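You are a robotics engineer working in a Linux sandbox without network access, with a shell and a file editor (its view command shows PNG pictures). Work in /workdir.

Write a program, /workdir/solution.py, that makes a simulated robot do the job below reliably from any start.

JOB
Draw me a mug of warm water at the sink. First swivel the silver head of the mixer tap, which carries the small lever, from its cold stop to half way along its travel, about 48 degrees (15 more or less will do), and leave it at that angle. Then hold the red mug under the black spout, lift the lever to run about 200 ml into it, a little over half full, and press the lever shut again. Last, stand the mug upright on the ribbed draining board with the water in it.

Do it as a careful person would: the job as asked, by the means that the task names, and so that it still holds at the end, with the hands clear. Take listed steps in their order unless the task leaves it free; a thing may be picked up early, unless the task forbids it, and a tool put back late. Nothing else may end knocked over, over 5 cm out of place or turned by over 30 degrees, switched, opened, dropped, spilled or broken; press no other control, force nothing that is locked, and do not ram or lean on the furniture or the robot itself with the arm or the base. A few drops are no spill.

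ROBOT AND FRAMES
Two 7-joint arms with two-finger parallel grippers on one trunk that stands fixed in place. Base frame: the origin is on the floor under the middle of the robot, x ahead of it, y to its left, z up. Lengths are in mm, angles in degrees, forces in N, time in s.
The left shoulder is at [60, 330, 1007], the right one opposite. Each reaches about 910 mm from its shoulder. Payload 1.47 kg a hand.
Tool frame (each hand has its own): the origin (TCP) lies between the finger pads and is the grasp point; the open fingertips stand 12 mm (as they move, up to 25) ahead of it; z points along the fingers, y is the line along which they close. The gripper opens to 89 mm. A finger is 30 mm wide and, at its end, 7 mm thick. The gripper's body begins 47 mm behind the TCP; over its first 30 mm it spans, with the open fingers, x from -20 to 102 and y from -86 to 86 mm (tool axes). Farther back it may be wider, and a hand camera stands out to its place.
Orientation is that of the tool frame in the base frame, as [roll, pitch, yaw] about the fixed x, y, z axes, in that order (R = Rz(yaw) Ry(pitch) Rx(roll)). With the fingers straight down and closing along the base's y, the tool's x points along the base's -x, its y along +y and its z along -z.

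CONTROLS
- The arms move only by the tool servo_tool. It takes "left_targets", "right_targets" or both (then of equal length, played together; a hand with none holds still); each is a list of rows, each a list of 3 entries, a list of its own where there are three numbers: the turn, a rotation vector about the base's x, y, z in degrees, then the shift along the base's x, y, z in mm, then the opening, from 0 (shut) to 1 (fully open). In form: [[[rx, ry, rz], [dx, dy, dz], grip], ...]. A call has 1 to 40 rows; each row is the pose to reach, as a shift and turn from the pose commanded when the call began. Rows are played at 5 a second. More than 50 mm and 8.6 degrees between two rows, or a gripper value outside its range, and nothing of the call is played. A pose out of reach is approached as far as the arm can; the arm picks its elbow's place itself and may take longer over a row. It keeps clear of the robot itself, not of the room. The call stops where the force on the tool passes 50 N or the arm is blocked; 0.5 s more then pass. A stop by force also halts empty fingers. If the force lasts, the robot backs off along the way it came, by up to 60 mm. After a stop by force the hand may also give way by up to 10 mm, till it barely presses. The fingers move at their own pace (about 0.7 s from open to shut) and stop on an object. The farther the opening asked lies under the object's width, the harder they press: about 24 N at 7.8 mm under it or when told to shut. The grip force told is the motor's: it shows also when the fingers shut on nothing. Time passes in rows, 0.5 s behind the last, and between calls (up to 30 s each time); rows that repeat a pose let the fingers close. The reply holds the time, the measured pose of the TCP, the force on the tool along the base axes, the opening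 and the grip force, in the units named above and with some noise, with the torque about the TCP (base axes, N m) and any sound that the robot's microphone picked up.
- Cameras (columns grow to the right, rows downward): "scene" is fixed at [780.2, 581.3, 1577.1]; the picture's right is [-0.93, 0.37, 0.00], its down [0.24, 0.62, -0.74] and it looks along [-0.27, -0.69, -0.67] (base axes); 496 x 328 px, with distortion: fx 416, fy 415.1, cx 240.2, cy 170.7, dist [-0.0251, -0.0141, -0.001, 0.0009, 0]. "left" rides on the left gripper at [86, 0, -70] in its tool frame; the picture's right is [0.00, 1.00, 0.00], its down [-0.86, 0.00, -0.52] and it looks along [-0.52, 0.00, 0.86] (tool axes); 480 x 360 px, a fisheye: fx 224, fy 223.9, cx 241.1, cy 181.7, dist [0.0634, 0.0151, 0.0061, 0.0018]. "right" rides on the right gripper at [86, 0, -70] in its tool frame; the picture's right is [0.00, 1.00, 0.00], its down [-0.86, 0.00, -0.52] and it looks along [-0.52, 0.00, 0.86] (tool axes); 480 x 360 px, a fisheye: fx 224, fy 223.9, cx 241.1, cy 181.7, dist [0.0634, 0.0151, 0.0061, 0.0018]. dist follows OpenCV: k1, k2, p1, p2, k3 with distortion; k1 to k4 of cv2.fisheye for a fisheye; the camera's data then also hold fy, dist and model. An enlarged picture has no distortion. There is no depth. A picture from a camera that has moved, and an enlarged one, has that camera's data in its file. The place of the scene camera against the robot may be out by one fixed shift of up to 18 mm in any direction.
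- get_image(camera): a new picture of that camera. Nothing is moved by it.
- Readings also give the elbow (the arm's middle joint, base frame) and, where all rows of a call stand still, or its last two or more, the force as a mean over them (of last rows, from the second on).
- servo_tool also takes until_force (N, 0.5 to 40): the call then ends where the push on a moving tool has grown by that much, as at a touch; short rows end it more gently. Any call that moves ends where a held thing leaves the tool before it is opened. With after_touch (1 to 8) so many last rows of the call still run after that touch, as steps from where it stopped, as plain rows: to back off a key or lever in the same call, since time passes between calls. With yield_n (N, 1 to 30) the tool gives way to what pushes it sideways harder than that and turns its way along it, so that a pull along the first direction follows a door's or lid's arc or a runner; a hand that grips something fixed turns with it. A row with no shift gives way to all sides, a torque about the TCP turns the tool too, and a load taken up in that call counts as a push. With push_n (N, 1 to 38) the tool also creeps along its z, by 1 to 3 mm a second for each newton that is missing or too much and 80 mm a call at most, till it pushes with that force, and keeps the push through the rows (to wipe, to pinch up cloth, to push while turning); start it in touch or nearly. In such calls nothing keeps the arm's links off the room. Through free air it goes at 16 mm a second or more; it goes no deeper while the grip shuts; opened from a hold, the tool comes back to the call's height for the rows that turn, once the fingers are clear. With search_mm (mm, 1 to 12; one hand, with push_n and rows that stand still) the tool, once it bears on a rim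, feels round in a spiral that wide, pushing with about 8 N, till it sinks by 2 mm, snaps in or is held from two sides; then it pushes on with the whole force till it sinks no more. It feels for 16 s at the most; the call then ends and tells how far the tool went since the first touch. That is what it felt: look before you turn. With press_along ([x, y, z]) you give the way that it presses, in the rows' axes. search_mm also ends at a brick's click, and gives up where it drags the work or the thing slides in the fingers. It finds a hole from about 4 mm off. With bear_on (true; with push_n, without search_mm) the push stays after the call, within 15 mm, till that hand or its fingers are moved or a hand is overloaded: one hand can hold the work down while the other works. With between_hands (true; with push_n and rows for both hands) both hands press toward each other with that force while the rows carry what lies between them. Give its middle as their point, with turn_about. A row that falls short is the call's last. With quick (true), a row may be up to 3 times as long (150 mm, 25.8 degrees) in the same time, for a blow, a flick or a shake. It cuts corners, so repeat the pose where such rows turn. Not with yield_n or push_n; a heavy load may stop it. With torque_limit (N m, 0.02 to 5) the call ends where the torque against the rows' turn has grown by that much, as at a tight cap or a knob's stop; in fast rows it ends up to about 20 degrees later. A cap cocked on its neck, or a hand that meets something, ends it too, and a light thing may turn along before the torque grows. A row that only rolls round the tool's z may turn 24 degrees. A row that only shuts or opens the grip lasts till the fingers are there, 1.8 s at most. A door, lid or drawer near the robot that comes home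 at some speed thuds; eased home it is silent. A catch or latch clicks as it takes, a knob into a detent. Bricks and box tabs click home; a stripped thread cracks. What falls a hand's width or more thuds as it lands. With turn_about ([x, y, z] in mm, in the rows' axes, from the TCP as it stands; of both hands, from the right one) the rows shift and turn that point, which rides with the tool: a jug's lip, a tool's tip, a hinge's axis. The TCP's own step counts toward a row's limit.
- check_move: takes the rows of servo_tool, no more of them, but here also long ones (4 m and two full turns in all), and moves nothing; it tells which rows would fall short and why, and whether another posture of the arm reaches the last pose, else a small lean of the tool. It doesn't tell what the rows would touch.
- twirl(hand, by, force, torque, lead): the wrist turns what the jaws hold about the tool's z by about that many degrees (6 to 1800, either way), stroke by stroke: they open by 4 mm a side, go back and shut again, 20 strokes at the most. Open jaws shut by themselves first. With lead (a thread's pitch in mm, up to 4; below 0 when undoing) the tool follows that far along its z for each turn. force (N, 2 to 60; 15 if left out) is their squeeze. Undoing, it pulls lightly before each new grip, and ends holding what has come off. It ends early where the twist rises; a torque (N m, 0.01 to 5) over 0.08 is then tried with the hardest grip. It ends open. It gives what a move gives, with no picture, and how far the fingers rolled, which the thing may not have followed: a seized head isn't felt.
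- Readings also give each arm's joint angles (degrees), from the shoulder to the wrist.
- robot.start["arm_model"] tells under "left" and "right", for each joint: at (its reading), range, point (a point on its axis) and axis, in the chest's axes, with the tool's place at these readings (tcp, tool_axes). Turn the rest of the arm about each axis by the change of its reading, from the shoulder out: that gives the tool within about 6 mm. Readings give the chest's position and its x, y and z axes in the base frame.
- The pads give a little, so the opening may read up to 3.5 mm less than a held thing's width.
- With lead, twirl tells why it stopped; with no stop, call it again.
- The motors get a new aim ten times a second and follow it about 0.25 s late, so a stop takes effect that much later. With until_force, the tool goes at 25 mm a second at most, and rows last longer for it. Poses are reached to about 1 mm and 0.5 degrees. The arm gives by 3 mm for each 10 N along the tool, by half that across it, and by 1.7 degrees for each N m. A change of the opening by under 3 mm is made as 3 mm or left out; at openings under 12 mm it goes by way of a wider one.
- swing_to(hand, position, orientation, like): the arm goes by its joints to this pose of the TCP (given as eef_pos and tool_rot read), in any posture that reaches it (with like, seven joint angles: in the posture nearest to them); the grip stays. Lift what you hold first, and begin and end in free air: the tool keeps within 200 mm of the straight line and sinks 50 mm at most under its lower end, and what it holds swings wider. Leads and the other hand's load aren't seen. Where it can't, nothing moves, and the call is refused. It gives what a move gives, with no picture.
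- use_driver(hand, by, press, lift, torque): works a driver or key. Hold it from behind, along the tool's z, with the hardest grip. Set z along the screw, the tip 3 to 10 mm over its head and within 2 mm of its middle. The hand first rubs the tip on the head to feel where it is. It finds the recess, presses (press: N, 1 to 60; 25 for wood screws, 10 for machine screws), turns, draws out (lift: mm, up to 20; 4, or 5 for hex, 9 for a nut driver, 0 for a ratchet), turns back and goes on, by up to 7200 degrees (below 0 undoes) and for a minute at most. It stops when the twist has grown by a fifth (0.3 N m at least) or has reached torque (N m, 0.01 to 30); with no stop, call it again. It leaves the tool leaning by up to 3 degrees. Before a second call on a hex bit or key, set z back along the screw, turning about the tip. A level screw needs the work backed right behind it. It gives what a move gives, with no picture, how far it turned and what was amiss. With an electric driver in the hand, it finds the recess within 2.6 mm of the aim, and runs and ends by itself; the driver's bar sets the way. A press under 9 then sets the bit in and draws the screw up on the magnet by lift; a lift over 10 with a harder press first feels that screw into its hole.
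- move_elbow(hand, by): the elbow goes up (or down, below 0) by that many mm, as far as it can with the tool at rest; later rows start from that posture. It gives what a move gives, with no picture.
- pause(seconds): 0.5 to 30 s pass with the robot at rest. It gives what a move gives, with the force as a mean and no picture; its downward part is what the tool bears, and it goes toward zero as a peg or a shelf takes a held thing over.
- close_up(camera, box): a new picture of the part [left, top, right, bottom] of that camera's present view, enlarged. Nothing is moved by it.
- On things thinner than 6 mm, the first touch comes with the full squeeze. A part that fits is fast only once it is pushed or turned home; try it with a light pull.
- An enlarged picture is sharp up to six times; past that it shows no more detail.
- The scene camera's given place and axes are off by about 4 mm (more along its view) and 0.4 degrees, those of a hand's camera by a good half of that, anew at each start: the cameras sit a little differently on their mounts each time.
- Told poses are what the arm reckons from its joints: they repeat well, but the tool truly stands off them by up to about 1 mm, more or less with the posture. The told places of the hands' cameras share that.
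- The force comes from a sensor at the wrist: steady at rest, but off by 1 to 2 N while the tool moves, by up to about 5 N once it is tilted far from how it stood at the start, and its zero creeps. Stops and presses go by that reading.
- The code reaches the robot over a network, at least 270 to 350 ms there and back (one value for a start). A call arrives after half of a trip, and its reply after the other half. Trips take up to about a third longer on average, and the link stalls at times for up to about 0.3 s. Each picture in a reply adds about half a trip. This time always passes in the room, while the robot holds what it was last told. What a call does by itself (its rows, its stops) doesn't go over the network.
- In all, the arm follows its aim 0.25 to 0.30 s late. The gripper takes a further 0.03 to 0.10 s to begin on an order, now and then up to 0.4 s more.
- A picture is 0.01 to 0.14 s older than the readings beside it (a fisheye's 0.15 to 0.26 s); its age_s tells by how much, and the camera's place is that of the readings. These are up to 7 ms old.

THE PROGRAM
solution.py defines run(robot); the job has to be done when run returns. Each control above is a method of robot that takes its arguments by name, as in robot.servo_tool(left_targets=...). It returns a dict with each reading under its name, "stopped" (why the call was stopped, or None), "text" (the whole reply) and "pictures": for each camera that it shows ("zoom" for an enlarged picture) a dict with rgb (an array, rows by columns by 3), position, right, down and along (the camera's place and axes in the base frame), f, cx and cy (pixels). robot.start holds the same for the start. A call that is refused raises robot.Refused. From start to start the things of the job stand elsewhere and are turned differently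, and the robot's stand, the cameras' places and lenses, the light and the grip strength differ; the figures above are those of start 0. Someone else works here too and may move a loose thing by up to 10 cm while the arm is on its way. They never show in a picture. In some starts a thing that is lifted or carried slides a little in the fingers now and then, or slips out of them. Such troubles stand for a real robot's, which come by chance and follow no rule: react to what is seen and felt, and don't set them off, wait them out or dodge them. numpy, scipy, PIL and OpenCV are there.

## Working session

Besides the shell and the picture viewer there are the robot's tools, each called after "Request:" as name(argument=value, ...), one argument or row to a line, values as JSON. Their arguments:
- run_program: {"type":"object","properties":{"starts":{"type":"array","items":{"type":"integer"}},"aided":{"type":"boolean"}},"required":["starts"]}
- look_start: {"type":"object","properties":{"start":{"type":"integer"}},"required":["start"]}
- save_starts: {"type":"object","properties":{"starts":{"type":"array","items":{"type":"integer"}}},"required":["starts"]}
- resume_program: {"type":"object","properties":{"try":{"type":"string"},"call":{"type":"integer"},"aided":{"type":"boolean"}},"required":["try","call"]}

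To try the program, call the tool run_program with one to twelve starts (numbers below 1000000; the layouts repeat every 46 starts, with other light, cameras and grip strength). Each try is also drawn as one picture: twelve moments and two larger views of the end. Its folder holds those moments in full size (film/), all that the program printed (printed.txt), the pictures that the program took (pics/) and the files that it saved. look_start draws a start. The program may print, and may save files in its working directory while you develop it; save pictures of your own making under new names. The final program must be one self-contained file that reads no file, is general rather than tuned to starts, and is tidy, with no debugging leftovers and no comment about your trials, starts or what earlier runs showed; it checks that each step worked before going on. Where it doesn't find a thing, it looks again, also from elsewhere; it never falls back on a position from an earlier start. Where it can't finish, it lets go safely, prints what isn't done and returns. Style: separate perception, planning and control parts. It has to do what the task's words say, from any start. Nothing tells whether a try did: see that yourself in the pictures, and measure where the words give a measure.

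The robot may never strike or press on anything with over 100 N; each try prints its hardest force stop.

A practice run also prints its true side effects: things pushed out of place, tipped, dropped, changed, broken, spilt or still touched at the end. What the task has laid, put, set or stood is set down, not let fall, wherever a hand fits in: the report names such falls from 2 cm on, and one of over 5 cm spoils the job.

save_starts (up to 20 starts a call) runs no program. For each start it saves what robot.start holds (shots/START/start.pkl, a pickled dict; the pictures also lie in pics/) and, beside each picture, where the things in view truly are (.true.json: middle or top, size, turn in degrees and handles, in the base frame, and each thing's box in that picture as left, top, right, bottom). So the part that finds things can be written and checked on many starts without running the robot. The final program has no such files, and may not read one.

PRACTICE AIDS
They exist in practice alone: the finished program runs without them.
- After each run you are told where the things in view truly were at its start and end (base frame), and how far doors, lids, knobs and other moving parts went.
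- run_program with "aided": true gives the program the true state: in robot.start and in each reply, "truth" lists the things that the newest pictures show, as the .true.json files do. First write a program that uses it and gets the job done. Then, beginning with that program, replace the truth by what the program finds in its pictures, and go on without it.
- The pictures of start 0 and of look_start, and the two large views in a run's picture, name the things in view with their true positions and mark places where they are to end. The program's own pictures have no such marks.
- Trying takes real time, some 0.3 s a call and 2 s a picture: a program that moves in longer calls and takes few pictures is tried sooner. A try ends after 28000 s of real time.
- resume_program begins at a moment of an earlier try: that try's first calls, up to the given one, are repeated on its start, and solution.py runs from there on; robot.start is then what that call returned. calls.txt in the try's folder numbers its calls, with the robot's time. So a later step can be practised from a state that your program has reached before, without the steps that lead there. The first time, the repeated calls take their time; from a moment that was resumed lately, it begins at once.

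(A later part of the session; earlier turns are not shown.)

Request:
run_program(
  starts=[3,4,5,6,7,8,9,10,11,0],
  aided=true,
)

```text
start 3: the program ran to its end; ended at 455 s after 249 calls; force stops 0; side effects: none; picture: runs/020_start3/film.png
truly, at the start (base frame, mm): tap heat knob middle [697.0, -11.0, 926.0], turned to -0.0 degrees (shut 0.0, open 95.0); mug middle [294.0, 171.0, 907.0], turned -6.0 degrees; draining board top [365.0, 185.0, 860.0], turned -90.0 degrees; sponge middle [533.0, 136.0, 880.0]; tap spout middle [643.0, -64.0, 1106.0], turned to 0.0 degrees (shut -100.0, open 60.0); sponge cloth middle [531.0, 126.0, 865.0], its own corners [[475.0, 217.0, 862.0], [469.0, 38.0, 862.0], [477.0, 39.0, 866.0], [483.0, 218.0, 866.0]], 53% lying open; small burner cap middle [405.0, 499.0, 864.0], turned -90.0 degrees; pan support middle [405.0, 499.0, 862.0], turned -90.0 degrees; tap lever middle [699.0, -53.0, 961.0], turned to 0.0 degrees (shut 0.0, open 30.0)
truly, at the end (base frame, mm): tap heat knob middle [697.0, -11.0, 926.0], turned to 49.5 degrees (shut 0.0, open 95.0); mug middle [376.0, 214.0, 907.0], turned 60.0 degrees; draining board top [365.0, 185.0, 860.0], turned -90.0 degrees; pot lid middle [660.0, 499.0, 995.0], turned -90.0 degrees; glass cooker lid middle [804.0, 649.0, 1171.0], turned to 90.0 degrees (shut 0.0, open 91.0); belly pot middle [660.0, 499.0, 927.0], turned -138.0 degrees; small burner cap middle [405.0, 499.0, 864.0], turned -90.0 degrees; pan support middle [405.0, 499.0, 862.0], turned -90.0 degrees; tap spout middle [643.0, -64.0, 1106.0], turned to 0.0 degrees (shut -100.0, open 60.0); pan support middle [660.0, 499.0, 862.0], turned -90.0 degrees
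truly, parts that move: tap heat knob turns from 0 (shut) to 95 (open) degrees: -0 at the start, -0 to 50.6 on the way, 49.5 at the end; tap spout turns from -100 (shut) to 60 (open) degrees: 0 at the start, 0 to 0 on the way, 0 at the end; tap lever turns from 0 (shut) to 30 (open) degrees: 0 at the start, 0 to 6.9 on the way, 0 at the end; glass cooker lid turns from 0 (shut) to 91 (open) degrees: 90 at the start, 90 to 90 on the way, 90 at the end; dish spray trigger turns from 0 (shut) to 20 (open) degrees: -0 at the start, -0 to -0 on the way, -0 at the end; hand soap pump slides from 0 (shut) to 11 (open) mm: -0 at the start, -0 to -0 on the way, -0 at the end; oven knob turns from 0 (shut) to 240 (open) degrees: 0 at the start, 0 to 0 on the way, 0 at the end
The head stands 50 degrees from its cold stop.
Trying again: the mug has left the fingers.
Trying again: the right hand didn't get there (stopped in row 6 (right hand): the held thing left the tool; the commanded pose is now the measured one).
Trying again: the fingers met something on their way to the mug.
The mug stands on the draining board with 194 ml in it.

start 4: the program ran to its end; ended at 411 s after 212 calls; force stops 0; side effects: none; picture: runs/020_start4/film.png
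truly, at the start (base frame, mm): tap heat knob middle [747.0, -61.0, 926.0], turned to -0.0 degrees (shut 0.0, open 95.0); mug middle [376.0, 13.0, 907.0], turned -70.0 degrees; draining board top [415.0, 135.0, 860.0], turned -90.0 degrees; tap spout middle [693.0, -114.0, 1106.0], turned to 0.0 degrees (shut -100.0, open 60.0); sponge middle [583.0, 86.0, 880.0]; sponge cloth middle [581.0, 76.0, 865.0], its own corners [[525.0, 167.0, 862.0], [519.0, -12.0, 862.0], [527.0, -11.0, 866.0], [533.0, 168.0, 866.0]], 53% lying open
truly, at the end (base frame, mm): tap heat knob middle [747.0, -61.0, 926.0], turned to 49.7 degrees (shut 0.0, open 95.0); mug middle [428.0, 191.0, 907.0], turned 55.0 degrees; draining board top [415.0, 135.0, 860.0], turned -90.0 degrees; pot lid middle [710.0, 449.0, 995.0], turned -90.0 degrees; small burner cap middle [455.0, 449.0, 864.0], turned -90.0 degrees; glass cooker lid middle [854.0, 599.0, 1171.0], turned to 90.0 degrees (shut 0.0, open 91.0); pan support middle [455.0, 449.0, 862.0], turned -90.0 degrees; belly pot middle [710.0, 449.0, 927.0], turned -138.0 degrees; tap spout middle [693.0, -114.0, 1106.0], turned to 0.0 degrees (shut -100.0, open 60.0)
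truly, parts that move: tap heat knob turns from 0 (shut) to 95 (open) degrees: -0 at the start, -0 to 51.3 on the way, 49.7 at the end; tap spout turns from -100 (shut) to 60 (open) degrees: 0 at the start, 0 to 0 on the way, 0 at the end; glass cooker lid turns from 0 (shut) to 91 (open) degrees: 90 at the start, 90 to 90 on the way, 90 at the end; tap lever turns from 0 (shut) to 30 (open) degrees: 0 at the start, 0 to 6.6 on the way, -0 at the end; dish spray trigger turns from 0 (shut) to 20 (open) degrees: -0 at the start, -0 to -0 on the way, -0 at the end; hand soap pump slides from 0 (shut) to 11 (open) mm: -0 at the start, -0 to -0 on the way, -0 at the end; oven knob turns from 0 (shut) to 240 (open) degrees: 0 at the start, 0 to 0 on the way, 0 at the end
The head stands 50 degrees from its cold stop.
Trying again: the mug has moved.
Trying again: the mug has left the fingers.
The mug stands on the draining board with 196 ml in it.

start 5: the program ran to its end; ended at 383 s after 196 calls; force stops 0; side effects: none; picture: runs/020_start5/film.png
truly, at the start (base frame, mm): tap heat knob middle [747.0, -11.0, 926.0], turned to -0.0 degrees (shut 0.0, open 95.0); mug middle [408.0, 265.0, 907.0], turned -34.0 degrees; draining board top [415.0, 185.0, 860.0], turned -90.0 degrees; tap spout middle [693.0, -64.0, 1106.0], turned to 0.0 degrees (shut -100.0, open 60.0); sponge middle [583.0, 136.0, 880.0]; sponge cloth middle [581.0, 126.0, 865.0], its own corners [[525.0, 217.0, 862.0], [519.0, 38.0, 862.0], [527.0, 39.0, 866.0], [533.0, 218.0, 866.0]], 53% lying open
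truly, at the end (base frame, mm): tap heat knob middle [747.0, -11.0, 926.0], turned to 49.7 degrees (shut 0.0, open 95.0); mug middle [425.0, 196.0, 907.0], turned 55.0 degrees; draining board top [415.0, 185.0, 860.0], turned -90.0 degrees; pot lid middle [710.0, 499.0, 995.0], turned -90.0 degrees; small burner cap middle [455.0, 499.0, 864.0], turned -90.0 degrees; pan support middle [455.0, 499.0, 862.0], turned -90.0 degrees; belly pot middle [710.0, 499.0, 927.0], turned -138.0 degrees; glass cooker lid middle [854.0, 649.0, 1171.0], turned to 90.0 degrees (shut 0.0, open 91.0); tap spout middle [693.0, -64.0, 1106.0], turned to 0.0 degrees (shut -100.0, open 60.0)
truly, parts that move: tap heat knob turns from 0 (shut) to 95 (open) degrees: -0 at the start, -0 to 50.8 on the way, 49.7 at the end; tap spout turns from -100 (shut) to 60 (open) degrees: 0 at the start, 0 to 0 on the way, 0 at the end; tap lever turns from 0 (shut) to 30 (open) degrees: 0 at the start, 0 to 6.9 on the way, -0 at the end; dish spray trigger turns from 0 (shut) to 20 (open) degrees: -0 at the start, -0 to -0 on the way, -0 at the end; hand soap pump slides from 0 (shut) to 11 (open) mm: -0 at the start, -0 to -0 on the way, -0 at the end; oven knob turns from 0 (shut) to 240 (open) degrees: 0 at the start, 0 to 0 on the way, 0 at the end; back right ring knob turns from 0 (shut) to 160 (open) degrees: 0 at the start, 0 to 0 on the way, 0 at the end; glass cooker lid turns from 0 (shut) to 91 (open) degrees: 90 at the start, 90 to 90 on the way, 90 at the end
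The head stands 49 degrees from its cold stop.
Trying again: the mug has left the fingers.
The mug stands on the draining board with 198 ml in it.

start 6: the program ran to its end; ended at 410 s after 206 calls; force stops 0; side effects: tea towel is still touched; picture: runs/020_start6/film.png
truly, at the start (base frame, mm): tap heat knob middle [847.0, -61.0, 926.0], turned to -0.0 degrees (shut 0.0, open 95.0); mug middle [438.0, 189.0, 907.0], turned -100.0 degrees; draining board top [515.0, 135.0, 860.0], turned -90.0 degrees; tap spout middle [793.0, -114.0, 1106.0], turned to 0.0 degrees (shut -100.0, open 60.0)
truly, at the end (base frame, mm): tap heat knob middle [847.0, -61.0, 926.0], turned to 49.5 degrees (shut 0.0, open 95.0); mug middle [532.0, 102.0, 907.0], turned 44.0 degrees; draining board top [515.0, 135.0, 860.0], turned -90.0 degrees; small burner cap middle [555.0, 449.0, 864.0], turned -90.0 degrees; pan support middle [555.0, 449.0, 862.0], turned -90.0 degrees; pot lid middle [810.0, 449.0, 995.0], turned -90.0 degrees
truly, parts that move: tap heat knob turns from 0 (shut) to 95 (open) degrees: -0 at the start, -0 to 50.8 on the way, 49.5 at the end; tap spout turns from -100 (shut) to 60 (open) degrees: 0 at the start, 0 to 0 on the way, 0 at the end; tap lever turns from 0 (shut) to 30 (open) degrees: 0 at the start, 0 to 7.7 on the way, -0 at the end; dish spray trigger turns from 0 (shut) to 20 (open) degrees: -0 at the start, -0 to -0 on the way, -0 at the end; hand soap pump slides from 0 (shut) to 11 (open) mm: -0 at the start, -0 to -0 on the way, -0 at the end; oven knob turns from 0 (shut) to 240 (open) degrees: 0 at the start, 0 to 0 on the way, 0 at the end; back right ring knob turns from 0 (shut) to 160 (open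) degrees: 0 at the start, 0 to 0 on the way, 0 at the end
The head stands 50 degrees from its cold stop.
Trying again: the mug has left the fingers.
The mug stands on the draining board with 204 ml in it.

start 7: the program ran to its end; ended at 432 s after 210 calls; force stops 0; side effects: none; picture: runs/020_start7/film.png
truly, at the start (base frame, mm): tap heat knob middle [747.0, -111.0, 926.0], turned to -0.0 degrees (shut 0.0, open 95.0); mug middle [384.0, 66.0, 907.0], turned -169.0 degrees; draining board top [415.0, 85.0, 860.0], turned -90.0 degrees; tap spout middle [693.0, -164.0, 1106.0], turned to 0.0 degrees (shut -100.0, open 60.0); sponge middle [583.0, 36.0, 880.0]; sponge cloth middle [581.0, 26.0, 865.0], its own corners [[525.0, 117.0, 862.0], [519.0, -62.0, 862.0], [527.0, -61.0, 866.0], [533.0, 118.0, 866.0]], 53% lying open
truly, at the end (base frame, mm): tap heat knob middle [747.0, -111.0, 926.0], turned to 48.4 degrees (shut 0.0, open 95.0); mug middle [429.0, 157.0, 907.0], turned 54.0 degrees; draining board top [415.0, 85.0, 860.0], turned -90.0 degrees; pot lid middle [710.0, 399.0, 995.0], turned -90.0 degrees; glass cooker lid middle [854.0, 549.0, 1171.0], turned to 90.0 degrees (shut 0.0, open 91.0); tap spout middle [693.0, -164.0, 1106.0], turned to 0.0 degrees (shut -100.0, open 60.0); small burner cap middle [455.0, 399.0, 864.0], turned -90.0 degrees; pan support middle [455.0, 399.0, 862.0], turned -90.0 degrees; belly pot middle [710.0, 399.0, 927.0], turned -138.0 degrees; large burner cap middle [455.0, 709.0, 864.0], turned -90.0 degrees; pan support middle [455.0, 709.0, 862.0], turned -90.0 degrees
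truly, parts that move: tap heat knob turns from 0 (shut) to 95 (open) degrees: -0 at the start, -0 to 49.9 on the way, 48.4 at the end; tap spout turns from -100 (shut) to 60 (open) degrees: 0 at the start, 0 to 0 on the way, 0 at the end; glass cooker lid turns from 0 (shut) to 91 (open) degrees: 90 at the start, 90 to 90 on the way, 90 at the end; tap lever turns from 0 (shut) to 30 (open) degrees: 0 at the start, 0 to 7.4 on the way, 0 at the end; dish spray trigger turns from 0 (shut) to 20 (open) degrees: -0 at the start, -0 to -0 on the way, -0 at the end; hand soap pump slides from 0 (shut) to 11 (open) mm: -0 at the start, -0 to -0 on the way, -0 at the end; oven knob turns from 0 (shut) to 240 (open) degrees: 0 at the start, 0 to 0 on the way, 0 at the end
The head stands 49 degrees from its cold stop.
Trying again: the mug has left the fingers.
Trying again: the mug has moved.
The mug stands on the draining board with 192 ml in it.

start 8: the program ran to its end; ended at 452 s after 228 calls; force stops 0; side effects: none; picture: runs/020_start8/film.png
truly, at the start (base frame, mm): tap heat knob middle [797.0, -11.0, 926.0], turned to -0.0 degrees (shut 0.0, open 95.0); mug middle [469.0, 244.0, 907.0], turned -138.0 degrees; draining board top [465.0, 185.0, 860.0], turned -90.0 degrees; tap spout middle [743.0, -64.0, 1106.0], turned to 0.0 degrees (shut -100.0, open 60.0)
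truly, at the end (base frame, mm): tap heat knob middle [797.0, -11.0, 926.0], turned to 48.9 degrees (shut 0.0, open 95.0); mug middle [481.0, 153.0, 907.0], turned 48.0 degrees; draining board top [465.0, 185.0, 860.0], turned -90.0 degrees; small burner cap middle [505.0, 499.0, 864.0], turned -90.0 degrees; pot lid middle [760.0, 499.0, 995.0], turned -90.0 degrees; pan support middle [505.0, 499.0, 862.0], turned -90.0 degrees; belly pot middle [760.0, 499.0, 927.0], turned -138.0 degrees
truly, parts that move: tap heat knob turns from 0 (shut) to 95 (open) degrees: -0 at the start, -0 to 50 on the way, 48.9 at the end; tap spout turns from -100 (shut) to 60 (open) degrees: 0 at the start, 0 to 0 on the way, 0 at the end; tap lever turns from 0 (shut) to 30 (open) degrees: 0 at the start, 0 to 7.6 on the way, 0 at the end; dish spray trigger turns from 0 (shut) to 20 (open) degrees: -0 at the start, -0 to -0 on the way, -0 at the end; hand soap pump slides from 0 (shut) to 11 (open) mm: -0 at the start, -0 to -0 on the way, -0 at the end; oven knob turns from 0 (shut) to 240 (open) degrees: 0 at the start, 0 to 0 on the way, 0 at the end; right sink cupboard door turns from 0 (shut) to 88 (open) degrees: 0 at the start, 0 to 0 on the way, 0 at the end
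The head stands 49 degrees from its cold stop.
Trying again: the mug has left the fingers.
The mug stands on the draining board with 196 ml in it.

start 9: the program ran to its end; ended at 371 s after 199 calls; force stops 0; side effects: none; picture: runs/020_start9/film.png
truly, at the start (base frame, mm): tap heat knob middle [747.0, -111.0, 926.0], turned to -0.0 degrees (shut 0.0, open 95.0); mug middle [424.0, -45.0, 907.0], turned 37.0 degrees; draining board top [415.0, 85.0, 860.0], turned -90.0 degrees; tap spout middle [693.0, -164.0, 1106.0], turned to 0.0 degrees (shut -100.0, open 60.0); sponge middle [583.0, 36.0, 880.0]; sponge cloth middle [581.0, 26.0, 865.0], its own corners [[525.0, 117.0, 862.0], [519.0, -62.0, 862.0], [527.0, -61.0, 866.0], [533.0, 118.0, 866.0]], 53% lying open; tap lever middle [749.0, -154.0, 961.0], turned to 0.0 degrees (shut 0.0, open 30.0)
truly, at the end (base frame, mm): tap heat knob middle [747.0, -111.0, 926.0], turned to 49.7 degrees (shut 0.0, open 95.0); mug middle [429.0, 160.0, 907.0], turned 53.0 degrees; draining board top [415.0, 85.0, 860.0], turned -90.0 degrees; pot lid middle [710.0, 399.0, 995.0], turned -90.0 degrees; glass cooker lid middle [854.0, 549.0, 1171.0], turned to 90.0 degrees (shut 0.0, open 91.0); tap spout middle [693.0, -164.0, 1106.0], turned to 0.0 degrees (shut -100.0, open 60.0); small burner cap middle [455.0, 399.0, 864.0], turned -90.0 degrees; pan support middle [455.0, 399.0, 862.0], turned -90.0 degrees; belly pot middle [710.0, 399.0, 927.0], turned -138.0 degrees; large burner cap middle [455.0, 709.0, 864.0], turned -90.0 degrees; pan support middle [455.0, 709.0, 862.0], turned -90.0 degrees
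truly, parts that move: tap heat knob turns from 0 (shut) to 95 (open) degrees: -0 at the start, -0 to 51.2 on the way, 49.7 at the end; tap spout turns from -100 (shut) to 60 (open) degrees: 0 at the start, 0 to 0 on the way, 0 at the end; tap lever turns from 0 (shut) to 30 (open) degrees: 0 at the start, 0 to 6.9 on the way, -0 at the end; glass cooker lid turns from 0 (shut) to 91 (open) degrees: 90 at the start, 90 to 90 on the way, 90 at the end; dish spray trigger turns from 0 (shut) to 20 (open) degrees: -0 at the start, -0 to -0 on the way, -0 at the end; hand soap pump slides from 0 (shut) to 11 (open) mm: -0 at the start, -0 to -0 on the way, -0 at the end; oven knob turns from 0 (shut) to 240 (open) degrees: 0 at the start, 0 to 0 on the way, 0 at the end
The head stands 50 degrees from its cold stop.
Trying again: the mug has left the fingers.
Trying again: the mug has moved.
The mug stands on the draining board with 202 ml in it.

start 10: the program ran to its end; ended at 344 s after 198 calls; force stops 0; side effects: mug was dropped, not set down; mug was let fall 17 cm into its place; picture: runs/020_start10/film.png
truly, at the start (base frame, mm): tap heat knob middle [797.0, -11.0, 926.0], turned to -0.0 degrees (shut 0.0, open 95.0); mug middle [408.0, 144.0, 907.0], turned 74.0 degrees; draining board top [465.0, 185.0, 860.0], turned -90.0 degrees; sponge middle [633.0, 136.0, 880.0]; tap spout middle [743.0, -64.0, 1106.0], turned to 0.0 degrees (shut -100.0, open 60.0); sponge cloth middle [631.0, 126.0, 865.0], its own corners [[575.0, 217.0, 862.0], [569.0, 38.0, 862.0], [577.0, 39.0, 866.0], [583.0, 218.0, 866.0]], 53% lying open
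truly, at the end (base frame, mm): tap heat knob middle [797.0, -11.0, 926.0], turned to 48.3 degrees (shut 0.0, open 95.0); mug middle [590.0, -94.0, 771.0], turned 46.0 degrees; draining board top [465.0, 185.0, 860.0], turned -90.0 degrees; small burner cap middle [505.0, 499.0, 864.0], turned -90.0 degrees; pot lid middle [760.0, 499.0, 995.0], turned -90.0 degrees; pan support middle [505.0, 499.0, 862.0], turned -90.0 degrees; belly pot middle [760.0, 499.0, 927.0], turned -138.0 degrees
truly, parts that move: tap heat knob turns from 0 (shut) to 95 (open) degrees: -0 at the start, -0 to 48.3 on the way, 48.3 at the end; tap spout turns from -100 (shut) to 60 (open) degrees: 0 at the start, 0 to 0 on the way, 0 at the end; tap lever turns from 0 (shut) to 30 (open) degrees: 0 at the start, 0 to 0 on the way, 0 at the end; dish spray trigger turns from 0 (shut) to 20 (open) degrees: -0 at the start, -0 to -0 on the way, -0 at the end; hand soap pump slides from 0 (shut) to 11 (open) mm: -0 at the start, -0 to -0 on the way, -0 at the end; oven knob turns from 0 (shut) to 240 (open) degrees: 0 at the start, 0 to 0 on the way, 0 at the end
The head stands 48 degrees from its cold stop.
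Trying again: the mug has left the fingers.
Trying again: the mug neither stands on the sink unit nor lies in its bowl.
Trying again: the mug neither stands on the sink unit nor lies in its bowl.
Trying again: the mug neither stands on the sink unit nor lies in its bowl.
Trying again: the mug neither stands on the sink unit nor lies in its bowl.
Trying again: the mug neither stands on the sink unit nor lies in its bowl.
Trying again: the mug neither stands on the sink unit nor lies in its bowl.
Trying again: the mug neither stands on the sink unit nor lies in its bowl.
Trying again: the mug neither stands on the sink unit nor lies in its bowl.
Trying again: the mug neither stands on the sink unit nor lies in its bowl.
Stopped: too many tries with the mug. Not done: run the water into the mug; stand the full mug on the draining board.

start 11: the program ran to its end; ended at 369 s after 200 calls; force stops 0; side effects: none; picture: runs/020_start11/film.png
truly, at the start (base frame, mm): tap heat knob middle [747.0, -61.0, 926.0], turned to -0.0 degrees (shut 0.0, open 95.0); mug middle [411.0, 165.0, 907.0], turned -125.0 degrees; draining board top [415.0, 135.0, 860.0], turned -90.0 degrees; tap spout middle [693.0, -114.0, 1106.0], turned to 0.0 degrees (shut -100.0, open 60.0); sponge middle [583.0, 86.0, 880.0]; sponge cloth middle [581.0, 76.0, 865.0], its own corners [[525.0, 167.0, 862.0], [519.0, -12.0, 862.0], [527.0, -11.0, 866.0], [533.0, 168.0, 866.0]], 53% lying open; tap lever middle [749.0, -104.0, 961.0], turned to 0.0 degrees (shut 0.0, open 30.0)
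truly, at the end (base frame, mm): tap heat knob middle [747.0, -61.0, 926.0], turned to 51.4 degrees (shut 0.0, open 95.0); mug middle [429.0, 198.0, 907.0], turned 55.0 degrees; draining board top [415.0, 135.0, 860.0], turned -90.0 degrees; pot lid middle [710.0, 449.0, 995.0], turned -90.0 degrees; small burner cap middle [455.0, 449.0, 864.0], turned -90.0 degrees; glass cooker lid middle [854.0, 599.0, 1171.0], turned to 90.0 degrees (shut 0.0, open 91.0); pan support middle [455.0, 449.0, 862.0], turned -90.0 degrees; belly pot middle [710.0, 449.0, 927.0], turned -138.0 degrees; tap spout middle [693.0, -114.0, 1106.0], turned to 0.0 degrees (shut -100.0, open 60.0)
truly, parts that move: tap heat knob turns from 0 (shut) to 95 (open) degrees: -0 at the start, -0 to 52.9 on the way, 51.4 at the end; tap spout turns from -100 (shut) to 60 (open) degrees: 0 at the start, 0 to 0 on the way, 0 at the end; tap lever turns from 0 (shut) to 30 (open) degrees: 0 at the start, 0 to 7.6 on the way, 0 at the end; glass cooker lid turns from 0 (shut) to 91 (open) degrees: 90 at the start, 90 to 90 on the way, 90 at the end; dish spray trigger turns from 0 (shut) to 20 (open) degrees: -0 at the start, -0 to -0 on the way, -0 at the end; hand soap pump slides from 0 (shut) to 11 (open) mm: -0 at the start, -0 to -0 on the way, -0 at the end; oven knob turns from 0 (shut) to 240 (open) degrees: 0 at the start, 0 to 0 on the way, 0 at the end; right sink cupboard door turns from 0 (shut) to 88 (open) degrees: 0 at the start, 0 to 0 on the way, 0 at the end
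The head stands 52 degrees from its cold stop.
Trying again: the mug has left the fingers.
Trying again: the mug has moved.
The mug stands on the draining board with 198 ml in it.

start 0: the program ran to its end; ended at 624 s after 296 calls; force stops 0; side effects: tea towel is still touched; mug was dropped, not set down; mug was let fall 8 cm into its place; picture: runs/020_start0/film.png
truly, at the start (base frame, mm): tap heat knob middle [847.0, -61.0, 926.0], turned to -0.0 degrees (shut 0.0, open 95.0); mug middle [494.0, 131.0, 907.0], turned 57.0 degrees; draining board top [515.0, 135.0, 860.0], turned -90.0 degrees; tap spout middle [793.0, -114.0, 1106.0], turned to 0.0 degrees (shut -100.0, open 60.0)
truly, at the end (base frame, mm): tap heat knob middle [847.0, -61.0, 926.0], turned to 48.3 degrees (shut 0.0, open 95.0); mug middle [631.0, -283.0, 771.0], turned 66.0 degrees; draining board top [515.0, 135.0, 860.0], turned -90.0 degrees; small burner cap middle [555.0, 449.0, 864.0], turned -90.0 degrees; pan support middle [555.0, 449.0, 862.0], turned -90.0 degrees; pot lid middle [810.0, 449.0, 995.0], turned -90.0 degrees
truly, parts that move: tap heat knob turns from 0 (shut) to 95 (open) degrees: -0 at the start, -0 to 48.3 on the way, 48.3 at the end; tap spout turns from -100 (shut) to 60 (open) degrees: 0 at the start, 0 to 0 on the way, 0 at the end; tap lever turns from 0 (shut) to 30 (open) degrees: 0 at the start, 0 to 0 on the way, 0 at the end; dish spray trigger turns from 0 (shut) to 20 (open) degrees: -0 at the start, -0 to -0 on the way, -0 at the end; hand soap pump slides from 0 (shut) to 11 (open) mm: -0 at the start, -0 to -0 on the way, -0 at the end; oven knob turns from 0 (shut) to 240 (open) degrees: 0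 at the start, 0 to 0 on the way, 0 at the end
The head stands 48 degrees from its cold stop.
Trying again: the mug has left the fingers.
Trying again: the right hand didn't get there (it fell short).
Trying again: the right hand didn't get there (stopped in row 9 (right hand): the held thing left the tool; the commanded pose is now the measured one).
Trying again: the fingers met something on their way to the mug.
Trying again: the right hand didn't get there (stopped in row 7 (right hand): the held thing left the tool; the commanded pose is now the measured one).
Trying again: the mug neither stands on the sink unit nor lies in its bowl.
Trying again: the mug neither stands on the sink unit nor lies in its bowl.
Trying again: the mug neither stands on the sink unit nor lies in its bowl.
Trying again: the mug neither stands on the sink unit nor lies in its bowl.
Trying again: the mug neither stands on the sink unit nor lies in its bowl.
Stopped: too many tries with the mug. Not done: run the water into the mug; stand the full mug on the draining board.
```

```bash
cd /workdir/runs; f(){ awk '/drop row/{p=1} p' 020_start$1/log.txt | grep -v " pic \|spot_mug\|swing l" | sed "s/{'name.*'centre'/centre/; s/'size': [^]]*],//; s/array//g; s/'foot_top_z.*//; s/stopped in row/row/" | grep -v "swing r.* 93[0-9]\.[0-9]\] " | cut -c1-175 | head -$2; }; echo ==0; f 0 62; echo ==3; f 3 40 | tail -30
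```

```text
==0
drop row 18 of 19 [-169.2 -104.8    2.4]
  #37 servo r t69.2 [686.7, -164.5, 929.3] F [-0.1, 0.2, 0.2] gap 85.7 q [21, 29, -8, 128, -3, -46, 6]  heard: thud
  #38 servo r t70.4 [686.7, -164.4, 929.4] F [-0.09, 0.2, 0.2] gap 85.7 q [21, 29, -8, 128, -3, -46, 6]  
  #39 servo r t72.1 [686.7, -164.5, 929.4] F [-0.09, 0.21, 0.23] gap 0.0 q [21, 29, -8, 128, -3, -46, 6]  
  #40 servo r t73.9 [686.7, -164.5, 929.4] F [-0.1, 0.19, 0.24] gap 88.9 q [21, 29, -8, 128, -3, -46, 6]  
  #41 servo r t75.8 [653.7, -85.5, 929.0] F [-0.1, 0.2, 0.2] gap 88.9 q [29, 28, -8, 130, -2, -46, 5]  
  #42 servo r t78.1 [654.0, -86.0, 1041.3] F [0.0, -0.1, -0.3] gap 88.9 q [29, 12, -8, 130, -2, -30, 3]  
  #43 servo r t80.7 [470.3, 48.1, 1040.9] F [0.0, -0.1, -0.2] gap 88.9 q [39, -2, 4, 147, 0, -34, 0]  
  #46 swing r t85.4 [427.6, 8.3, 1199.9] F [-0.1, 0.1, 0.2] gap 88.9 q [40, -9, 2, 95, 1, 74, 0]  
  #47 swing r t88.3 [370.4, -289.8, 1300.1] F [-0.2, -0.1, 0.2] gap 88.9 q [8, -14, -1, 73, 0, 121, -1]  
Trying again: the mug has left the fingers.
  find_lying_mug (([-117. , -213.7, -164.3]), -91, 90, centre: [755.0, -274.0, 754.0],  'yaw': -2.0, 'tilt': 89, 
  #64 servo r t123.2 [715.0, -276.7, 827.3] F [-0.5, 0.3, 0.3] gap 88.9 q [-5, 34, 10, 102, -9, 24, -79]  
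  #65 servo r t126.7 [735.7, -274.1, 771.9] F [-0.2, -0.1, 0.3] gap 88.9 q [-2, 43, 7, 96, -9, 21, -79]  
  #66 servo r t128.8 [735.8, -274.0, 771.9] F [-0.4, -0.07, 1.68] gap 78.1 q [-2, 43, 7, 96, -9, 21, -79]  
  #67 servo r t131.5 [656.0, -284.4, 795.8] F [3.7, 0.7, 8.8] gap 68.4 q [-5, 28, 8, 119, -9, 12, -78]  
  #68 servo r t133.4 [656.0, -284.8, 796.0] F [0.02, -0.07, 0.23] gap 88.6 q [-5, 28, 8, 119, -9, 12, -79]  
  #69 servo r t136.1 [616.2, -291.3, 924.3] F [-0.4, -0.3, -0.1] gap 88.6 q [-7, 20, 13, 98, -5, 64, -82]  
  #70 swing r t139.1 [369.5, -289.7, 1300.7] F [-0.2, 0.0, 0.0] gap 88.6 q [4, -13, 2, 72, 1, 121, -1]  
Trying again: the right hand didn't get there (it fell short).
  find_lying_mug (([-173.6, -227. , -165. ]), -96, 89, centre: [698.0, -288.0, 754.0],  'yaw': -6.0, 'tilt': 89, 
  #87 servo r t173.3 [669.6, -287.3, 829.7] F [-0.2, -0.3, 0.5] gap 88.6 q [-3, 29, 8, 104, -7, 36, -76]  
  #88 servo r t176.8 [680.6, -287.4, 770.5] F [-0.1, -0.1, 0.3] gap 88.6 q [-2, 38, 7, 102, -8, 30, -76]  
  #89 servo r t179.0 [680.7, -287.4, 770.9] F [0.03, -0.07, 0.45] gap 76.7 q [-2, 38, 7, 102, -8, 30, -76]  
  #90 servo r t181.1 [619.1, -289.8, 786.1] F [-0.3, -0.1, -2.7] gap 76.7 q [-4, 26, 8, 118, -8, 25, -75]  
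  #91 servo r t183.6 [619.5, -290.4, 771.3] F [-0.4, 0.1, -1.8] gap 76.7 q [-4, 28, 8, 118, -8, 23, -75] row 8 (right hand): the force on the tool changed by as much as was as
  #92 servo r t185.1 [619.6, -290.3, 771.5] F [-0.34, -0.01, -0.37] gap 88.9 q [-4, 28, 8, 118, -8, 23, -75]  
  #93 servo r t187.7 [620.7, -289.9, 934.2] F [-0.3, -0.2, 0.0] gap 88.9 q [-5, 19, 11, 98, -4, 63, -78]  
  find_lying_mug (([-234. , -229.8, -164.7]), -96, 90, centre: [638.0, -291.0, 754.0],  'yaw': -6.0, 'tilt': 89, 
  #100 servo r t206.2 [621.4, -289.5, 831.1] F [-0.2, 0.0, 0.1] gap 88.9 q [-4, 27, 9, 105, -6, 49, -77]  
  #101 servo r t209.8 [622.0, -289.6, 771.7] F [0.0, 0.0, 0.3] gap 88.9 q [-3, 33, 8, 106, -7, 41, -76]  
  #102 servo r t211.7 [621.7, -289.6, 771.2] F [-0.21, -0.17, 0.32] gap 78.5 q [-3, 33, 8, 106, -7, 41, -76]  
  #103 servo r t216.5 [620.6, -290.3, 786.8] F [-0.1, -0.2, -3.0] gap 78.5 q [-16, 33, 22, 106, -17, 44, -139]  
  #104 servo r t219.0 [621.3, -290.2, 771.3] F [-0.1, -0.3, -2.5] gap 78.5 q [-16, 35, 22, 106, -18, 43, -138] row 8 (right hand): the force on the tool changed by as much as 
  #105 servo r t220.4 [621.3, -290.2, 771.4] F [-0.23, -0.2, -0.03] gap 88.9 q [-16, 35, 22, 106, -18, 43, -138]  
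  #106 servo r t223.0 [620.3, -289.3, 934.5] F [-0.1, -0.1, 0.2] gap 88.9 q [-19, 21, 27, 98, -10, 64, -143]  
  find_lying_mug (([-233.3, -228.7, -164.3]), -26, 89, centre: [629.0, -274.0, 754.0],  'yaw': 63.0, 'tilt': 89, 
  #113 servo r t239.7 [622.5, -288.5, 832.0] F [-0.2, -0.2, 0.4] gap 88.9 q [6, 27, -2, 104, 2, 49, 29]  
  #114 servo r t243.2 [622.2, -288.6, 771.6] F [-0.3, -0.1, 0.2] gap 88.9 q [6, 33, -2, 106, 2, 41, 29]  
  #115 servo r t245.3 [622.2, -288.5, 771.7] F [-0.25, -0.2, 0.32] gap 78.5 q [6, 33, -2, 106, 2, 41, 29]  
  #116 servo r t248.1 [621.4, -289.7, 787.1] F [-0.5, -0.3, -2.7] gap 78.5 q [2, 31, 3, 106, -2, 43, 5]  
  #117 servo r t250.5 [621.0, -289.8, 773.8] F [-0.4, -0.1, -2.4] gap 78.5 q [1, 32, 3, 107, -2, 41, 5] row 7 (right hand): the force on the tool changed by as much as was ask
  #118 servo r t251.9 [621.2, -290.1, 774.0] F [-0.33, -0.2, -0.4] gap 88.9 q [1, 32, 3, 106, -2, 41, 5]  
  #119 servo r t254.4 [620.3, -289.7, 934.3] F [-0.4, 0.0, 0.0] gap 88.9 q [2, 19, 3, 98, -1, 63, 5]  
  find_lying_mug (([-233.5, -230.8, -164.5]), 0, 90, centre: [622.0, -275.0, 754.0],  'yaw': 90.0, 'tilt': 89, 
  #126 servo r t272.5 [652.2, -290.7, 826.9] F [-0.4, -0.1, 0.2] gap 88.9 q [3, 54, 0, 57, 1, 91, 3]  
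  #127 servo r t276.0 [629.2, -290.9, 770.9] F [-0.3, -0.3, 0.2] gap 88.9 q [3, 52, 0, 71, 1, 79, 3]  
  #128 servo r t277.9 [629.2, -290.7, 770.8] F [-0.34, -0.17, 0.17] gap 78.5 q [3, 52, 0, 71, 1, 79, 3]  
  #129 servo r t281.0 [620.1, -290.2, 934.2] F [-0.6, 0.0, 0.2] gap 0.0 q [4, 19, 0, 98, 0, 63, 4] row 9 (right hand): the held thing left the tool; the commanded pose is now 
  #130 swing r t284.1 [370.4, -290.0, 1299.1] F [-0.3, -0.2, 0.3] gap 0.0 q [5, -13, 2, 73, 0, 121, -1]  
Trying again: the right hand didn't get there (row 9 (right hand): the held thing left the tool; the commanded pose is now the measured one).
  find_lying_mug (([-100.3, -265.2, -164.2]), -9, 89, centre: [758.0, -310.0, 754.0],  'yaw': 80.0, 'tilt': 89, 
  #147 servo r t316.9 [729.1, -317.2, 827.2] F [-0.9, 0.5, 1.5] gap 0.0 q [8, 35, -7, 101, -8, 22, 19]  
  #148 servo r t318.4 [729.7, -318.3, 827.2] F [0.3, -0.1, 1.8] gap 0.0 q [8, 35, -7, 101, -8, 22, 19] row 3 (right hand): the force on the tool changed by as much as was aske
  #149 servo r t320.2 [728.6, -318.1, 826.6] F [-0.29, -0.47, 1.13] gap 88.6 q [8, 35, -7, 101, -8, 22, 19]  
  #150 servo r t323.1 [620.0, -290.2, 933.8] F [-0.3, -0.2, -0.3] gap 88.6 q [6, 19, -2, 98, 1, 63, 12]  
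  #151 swing r t325.6 [369.6, -290.3, 1300.7] F [0.0, -0.2, 0.0] gap 88.6 q [7, -14, 0, 72, 0, 121, -1]  
Trying again: the fingers met something on their way to the mug.
  find_lying_mug (([ -97.3, -249.4, -164.1]), -16, 88, centre: [762.0, -294.0, 754.0],  'yaw': 74.0, 'tilt': 89, 
  #168 servo r t358.2 [731.2, -305.6, 826.7] F [-0.6, -0.1, 0.0] gap 88.6 q [7, 35, -5, 101, -4, 21, 24]  
  #169 servo r t361.6 [755.0, -309.5, 771.8] F [-0.5, -0.1, 0.3] gap 88.6 q [6, 45, -5, 93, -4, 18, 23]  
  #170 servo r t363.7 [755.4, -309.0, 772.0] F [-0.64, -0.2, 1.59] gap 78.1 q [6, 46, -5, 93, -4, 18, 24]  
==3
  find_lying_mug (([-188.2, -198.4, -163.9]), -107, 89, centre: [534.0, -213.0, 754.0],  'yaw': -18.0, 'tilt': 89, 
  #82 servo r t136.2 [509.0, -215.5, 830.7] F [0.1, 0.2, -0.3] gap 88.9 q [21, 6, -7, 138, 9, 27, -67]  
  #83 servo r t139.7 [518.0, -209.6, 771.7] F [0.0, -0.1, -0.4] gap 88.9 q [15, 17, -1, 136, 10, 18, -69]  
  #84 servo r t141.4 [518.0, -209.7, 771.8] F [-0.02, -0.01, -0.26] gap 77.9 q [15, 17, -1, 136, 10, 18, -69]  
  #85 servo r t143.3 [469.6, -240.1, 786.0] F [-0.1, 0.0, -3.2] gap 77.9 q [13, 7, -1, 147, 12, 17, -72]  
  #86 servo r t145.5 [470.1, -240.7, 772.2] F [-0.5, -0.2, -2.7] gap 77.9 q [12, 9, 0, 147, 13, 14, -74] row 7 (right hand): the force on the tool changed by as much as was as
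  #87 servo r t146.8 [470.3, -240.6, 772.4] F [-0.19, 0.08, -1.18] gap 88.5 q [12, 9, 0, 147, 13, 14, -74]  
  #88 servo r t149.2 [470.0, -240.0, 933.3] F [0.1, -0.5, -0.4] gap 88.5 q [12, -7, 0, 131, 0, 56, -62]  
  find_lying_mug (([-235.1, -229.5, -163.5]), -107, 89, centre: [487.0, -244.0, 754.0],  'yaw': -18.0, 'tilt': 89, 
  #95 servo r t166.8 [471.8, -240.0, 831.6] F [-0.2, -0.2, -0.1] gap 88.5 q [16, 3, -4, 138, 0, 39, -61]  
  #96 servo r t170.3 [471.7, -239.4, 771.8] F [0.1, -0.2, 0.1] gap 88.5 q [16, 12, -3, 139, 1, 28, -62]  
  #97 servo r t172.0 [472.1, -239.8, 772.2] F [0.11, -0.45, 0.06] gap 78.3 q [16, 12, -3, 139, 1, 28, -62]  
  #98 servo r t176.7 [471.0, -240.2, 786.7] F [0.0, 0.2, -3.0] gap 78.3 q [7, 10, 5, 139, -2, 31, -130]  
  #99 servo r t179.0 [471.1, -239.7, 772.2] F [-0.7, -0.2, -2.2] gap 78.3 q [7, 12, 5, 139, -2, 29, -129] row 7 (right hand): the force on the tool changed by as much as was a
  #100 servo r t180.2 [471.3, -239.7, 772.4] F [-0.22, -0.47, -0.71] gap 88.9 q [7, 12, 5, 139, -2, 29, -129]  
  #101 servo r t182.7 [470.9, -239.6, 934.5] F [0.1, -0.2, -0.4] gap 88.9 q [7, -7, 6, 130, 1, 57, -131]  
  find_lying_mug (([-234.4, -225.3, -163.5]), -36, 89, centre: [481.0, -224.0, 753.0],  'yaw': 53.0, 'tilt': 89, 
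  #108 servo r t198.8 [472.1, -236.6, 831.8] F [-0.2, 0.0, -0.4] gap 88.9 q [12, 3, 1, 138, 1, 38, 48]  
  #109 servo r t202.0 [472.2, -235.8, 772.1] F [0.0, 0.4, -0.1] gap 88.9 q [12, 12, 1, 139, 0, 28, 48]  
  #110 servo r t203.8 [472.2, -236.0, 772.0] F [-0.44, -0.04, 0.28] gap 77.9 q [12, 12, 1, 139, 0, 28, 48]  
  #111 servo r t206.8 [471.6, -239.7, 787.4] F [-0.1, -0.1, -3.4] gap 77.9 q [7, 10, 5, 139, 0, 31, 13]  
  #112 servo r t208.9 [471.5, -239.6, 775.6] F [-0.5, 0.1, -2.4] gap 77.9 q [7, 12, 5, 139, -1, 29, 13] row 6 (right hand): the force on the tool changed by as much as was ask
  #113 servo r t210.1 [471.7, -239.7, 775.7] F [-0.21, -0.05, -0.63] gap 88.9 q [7, 12, 5, 139, -1, 29, 13]  
  #114 servo r t212.6 [470.7, -239.7, 934.2] F [-0.4, 0.4, -0.5] gap 88.9 q [7, -7, 5, 130, 1, 57, 12]  
  find_lying_mug (([-234. , -230.1, -163.9]), 1, 90, centre: [472.0, -225.0, 754.0],  'yaw': 90.0, 'tilt': 89, 
  #121 servo r t229.6 [503.7, -240.0, 826.9] F [-0.4, -0.5, 0.6] gap 88.9 q [10, 24, 0, 108, 3, 70, 7]  
  #122 servo r t233.0 [480.2, -240.4, 771.3] F [-0.6, -0.3, 0.4] gap 88.9 q [10, 26, 0, 115, 4, 60, 7]  
  #123 servo r t234.8 [480.3, -240.4, 771.5] F [-0.49, -0.36, 0.53] gap 78.3 q [10, 26, 0, 115, 4, 60, 7]  
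  #124 servo r t236.6 [488.2, -240.2, 866.7] F [-0.1, -0.1, 0.0] gap 24.7 q [10, 11, 0, 119, 2, 63, 8] row 6 (right hand): the held thing left the tool; the commanded pose is 
  #125 swing r t238.9 [369.6, -290.2, 1300.2] F [0.3, -0.1, -0.4] gap 0.0 q [8, -14, 0, 73, 0, 121, 0]  
```

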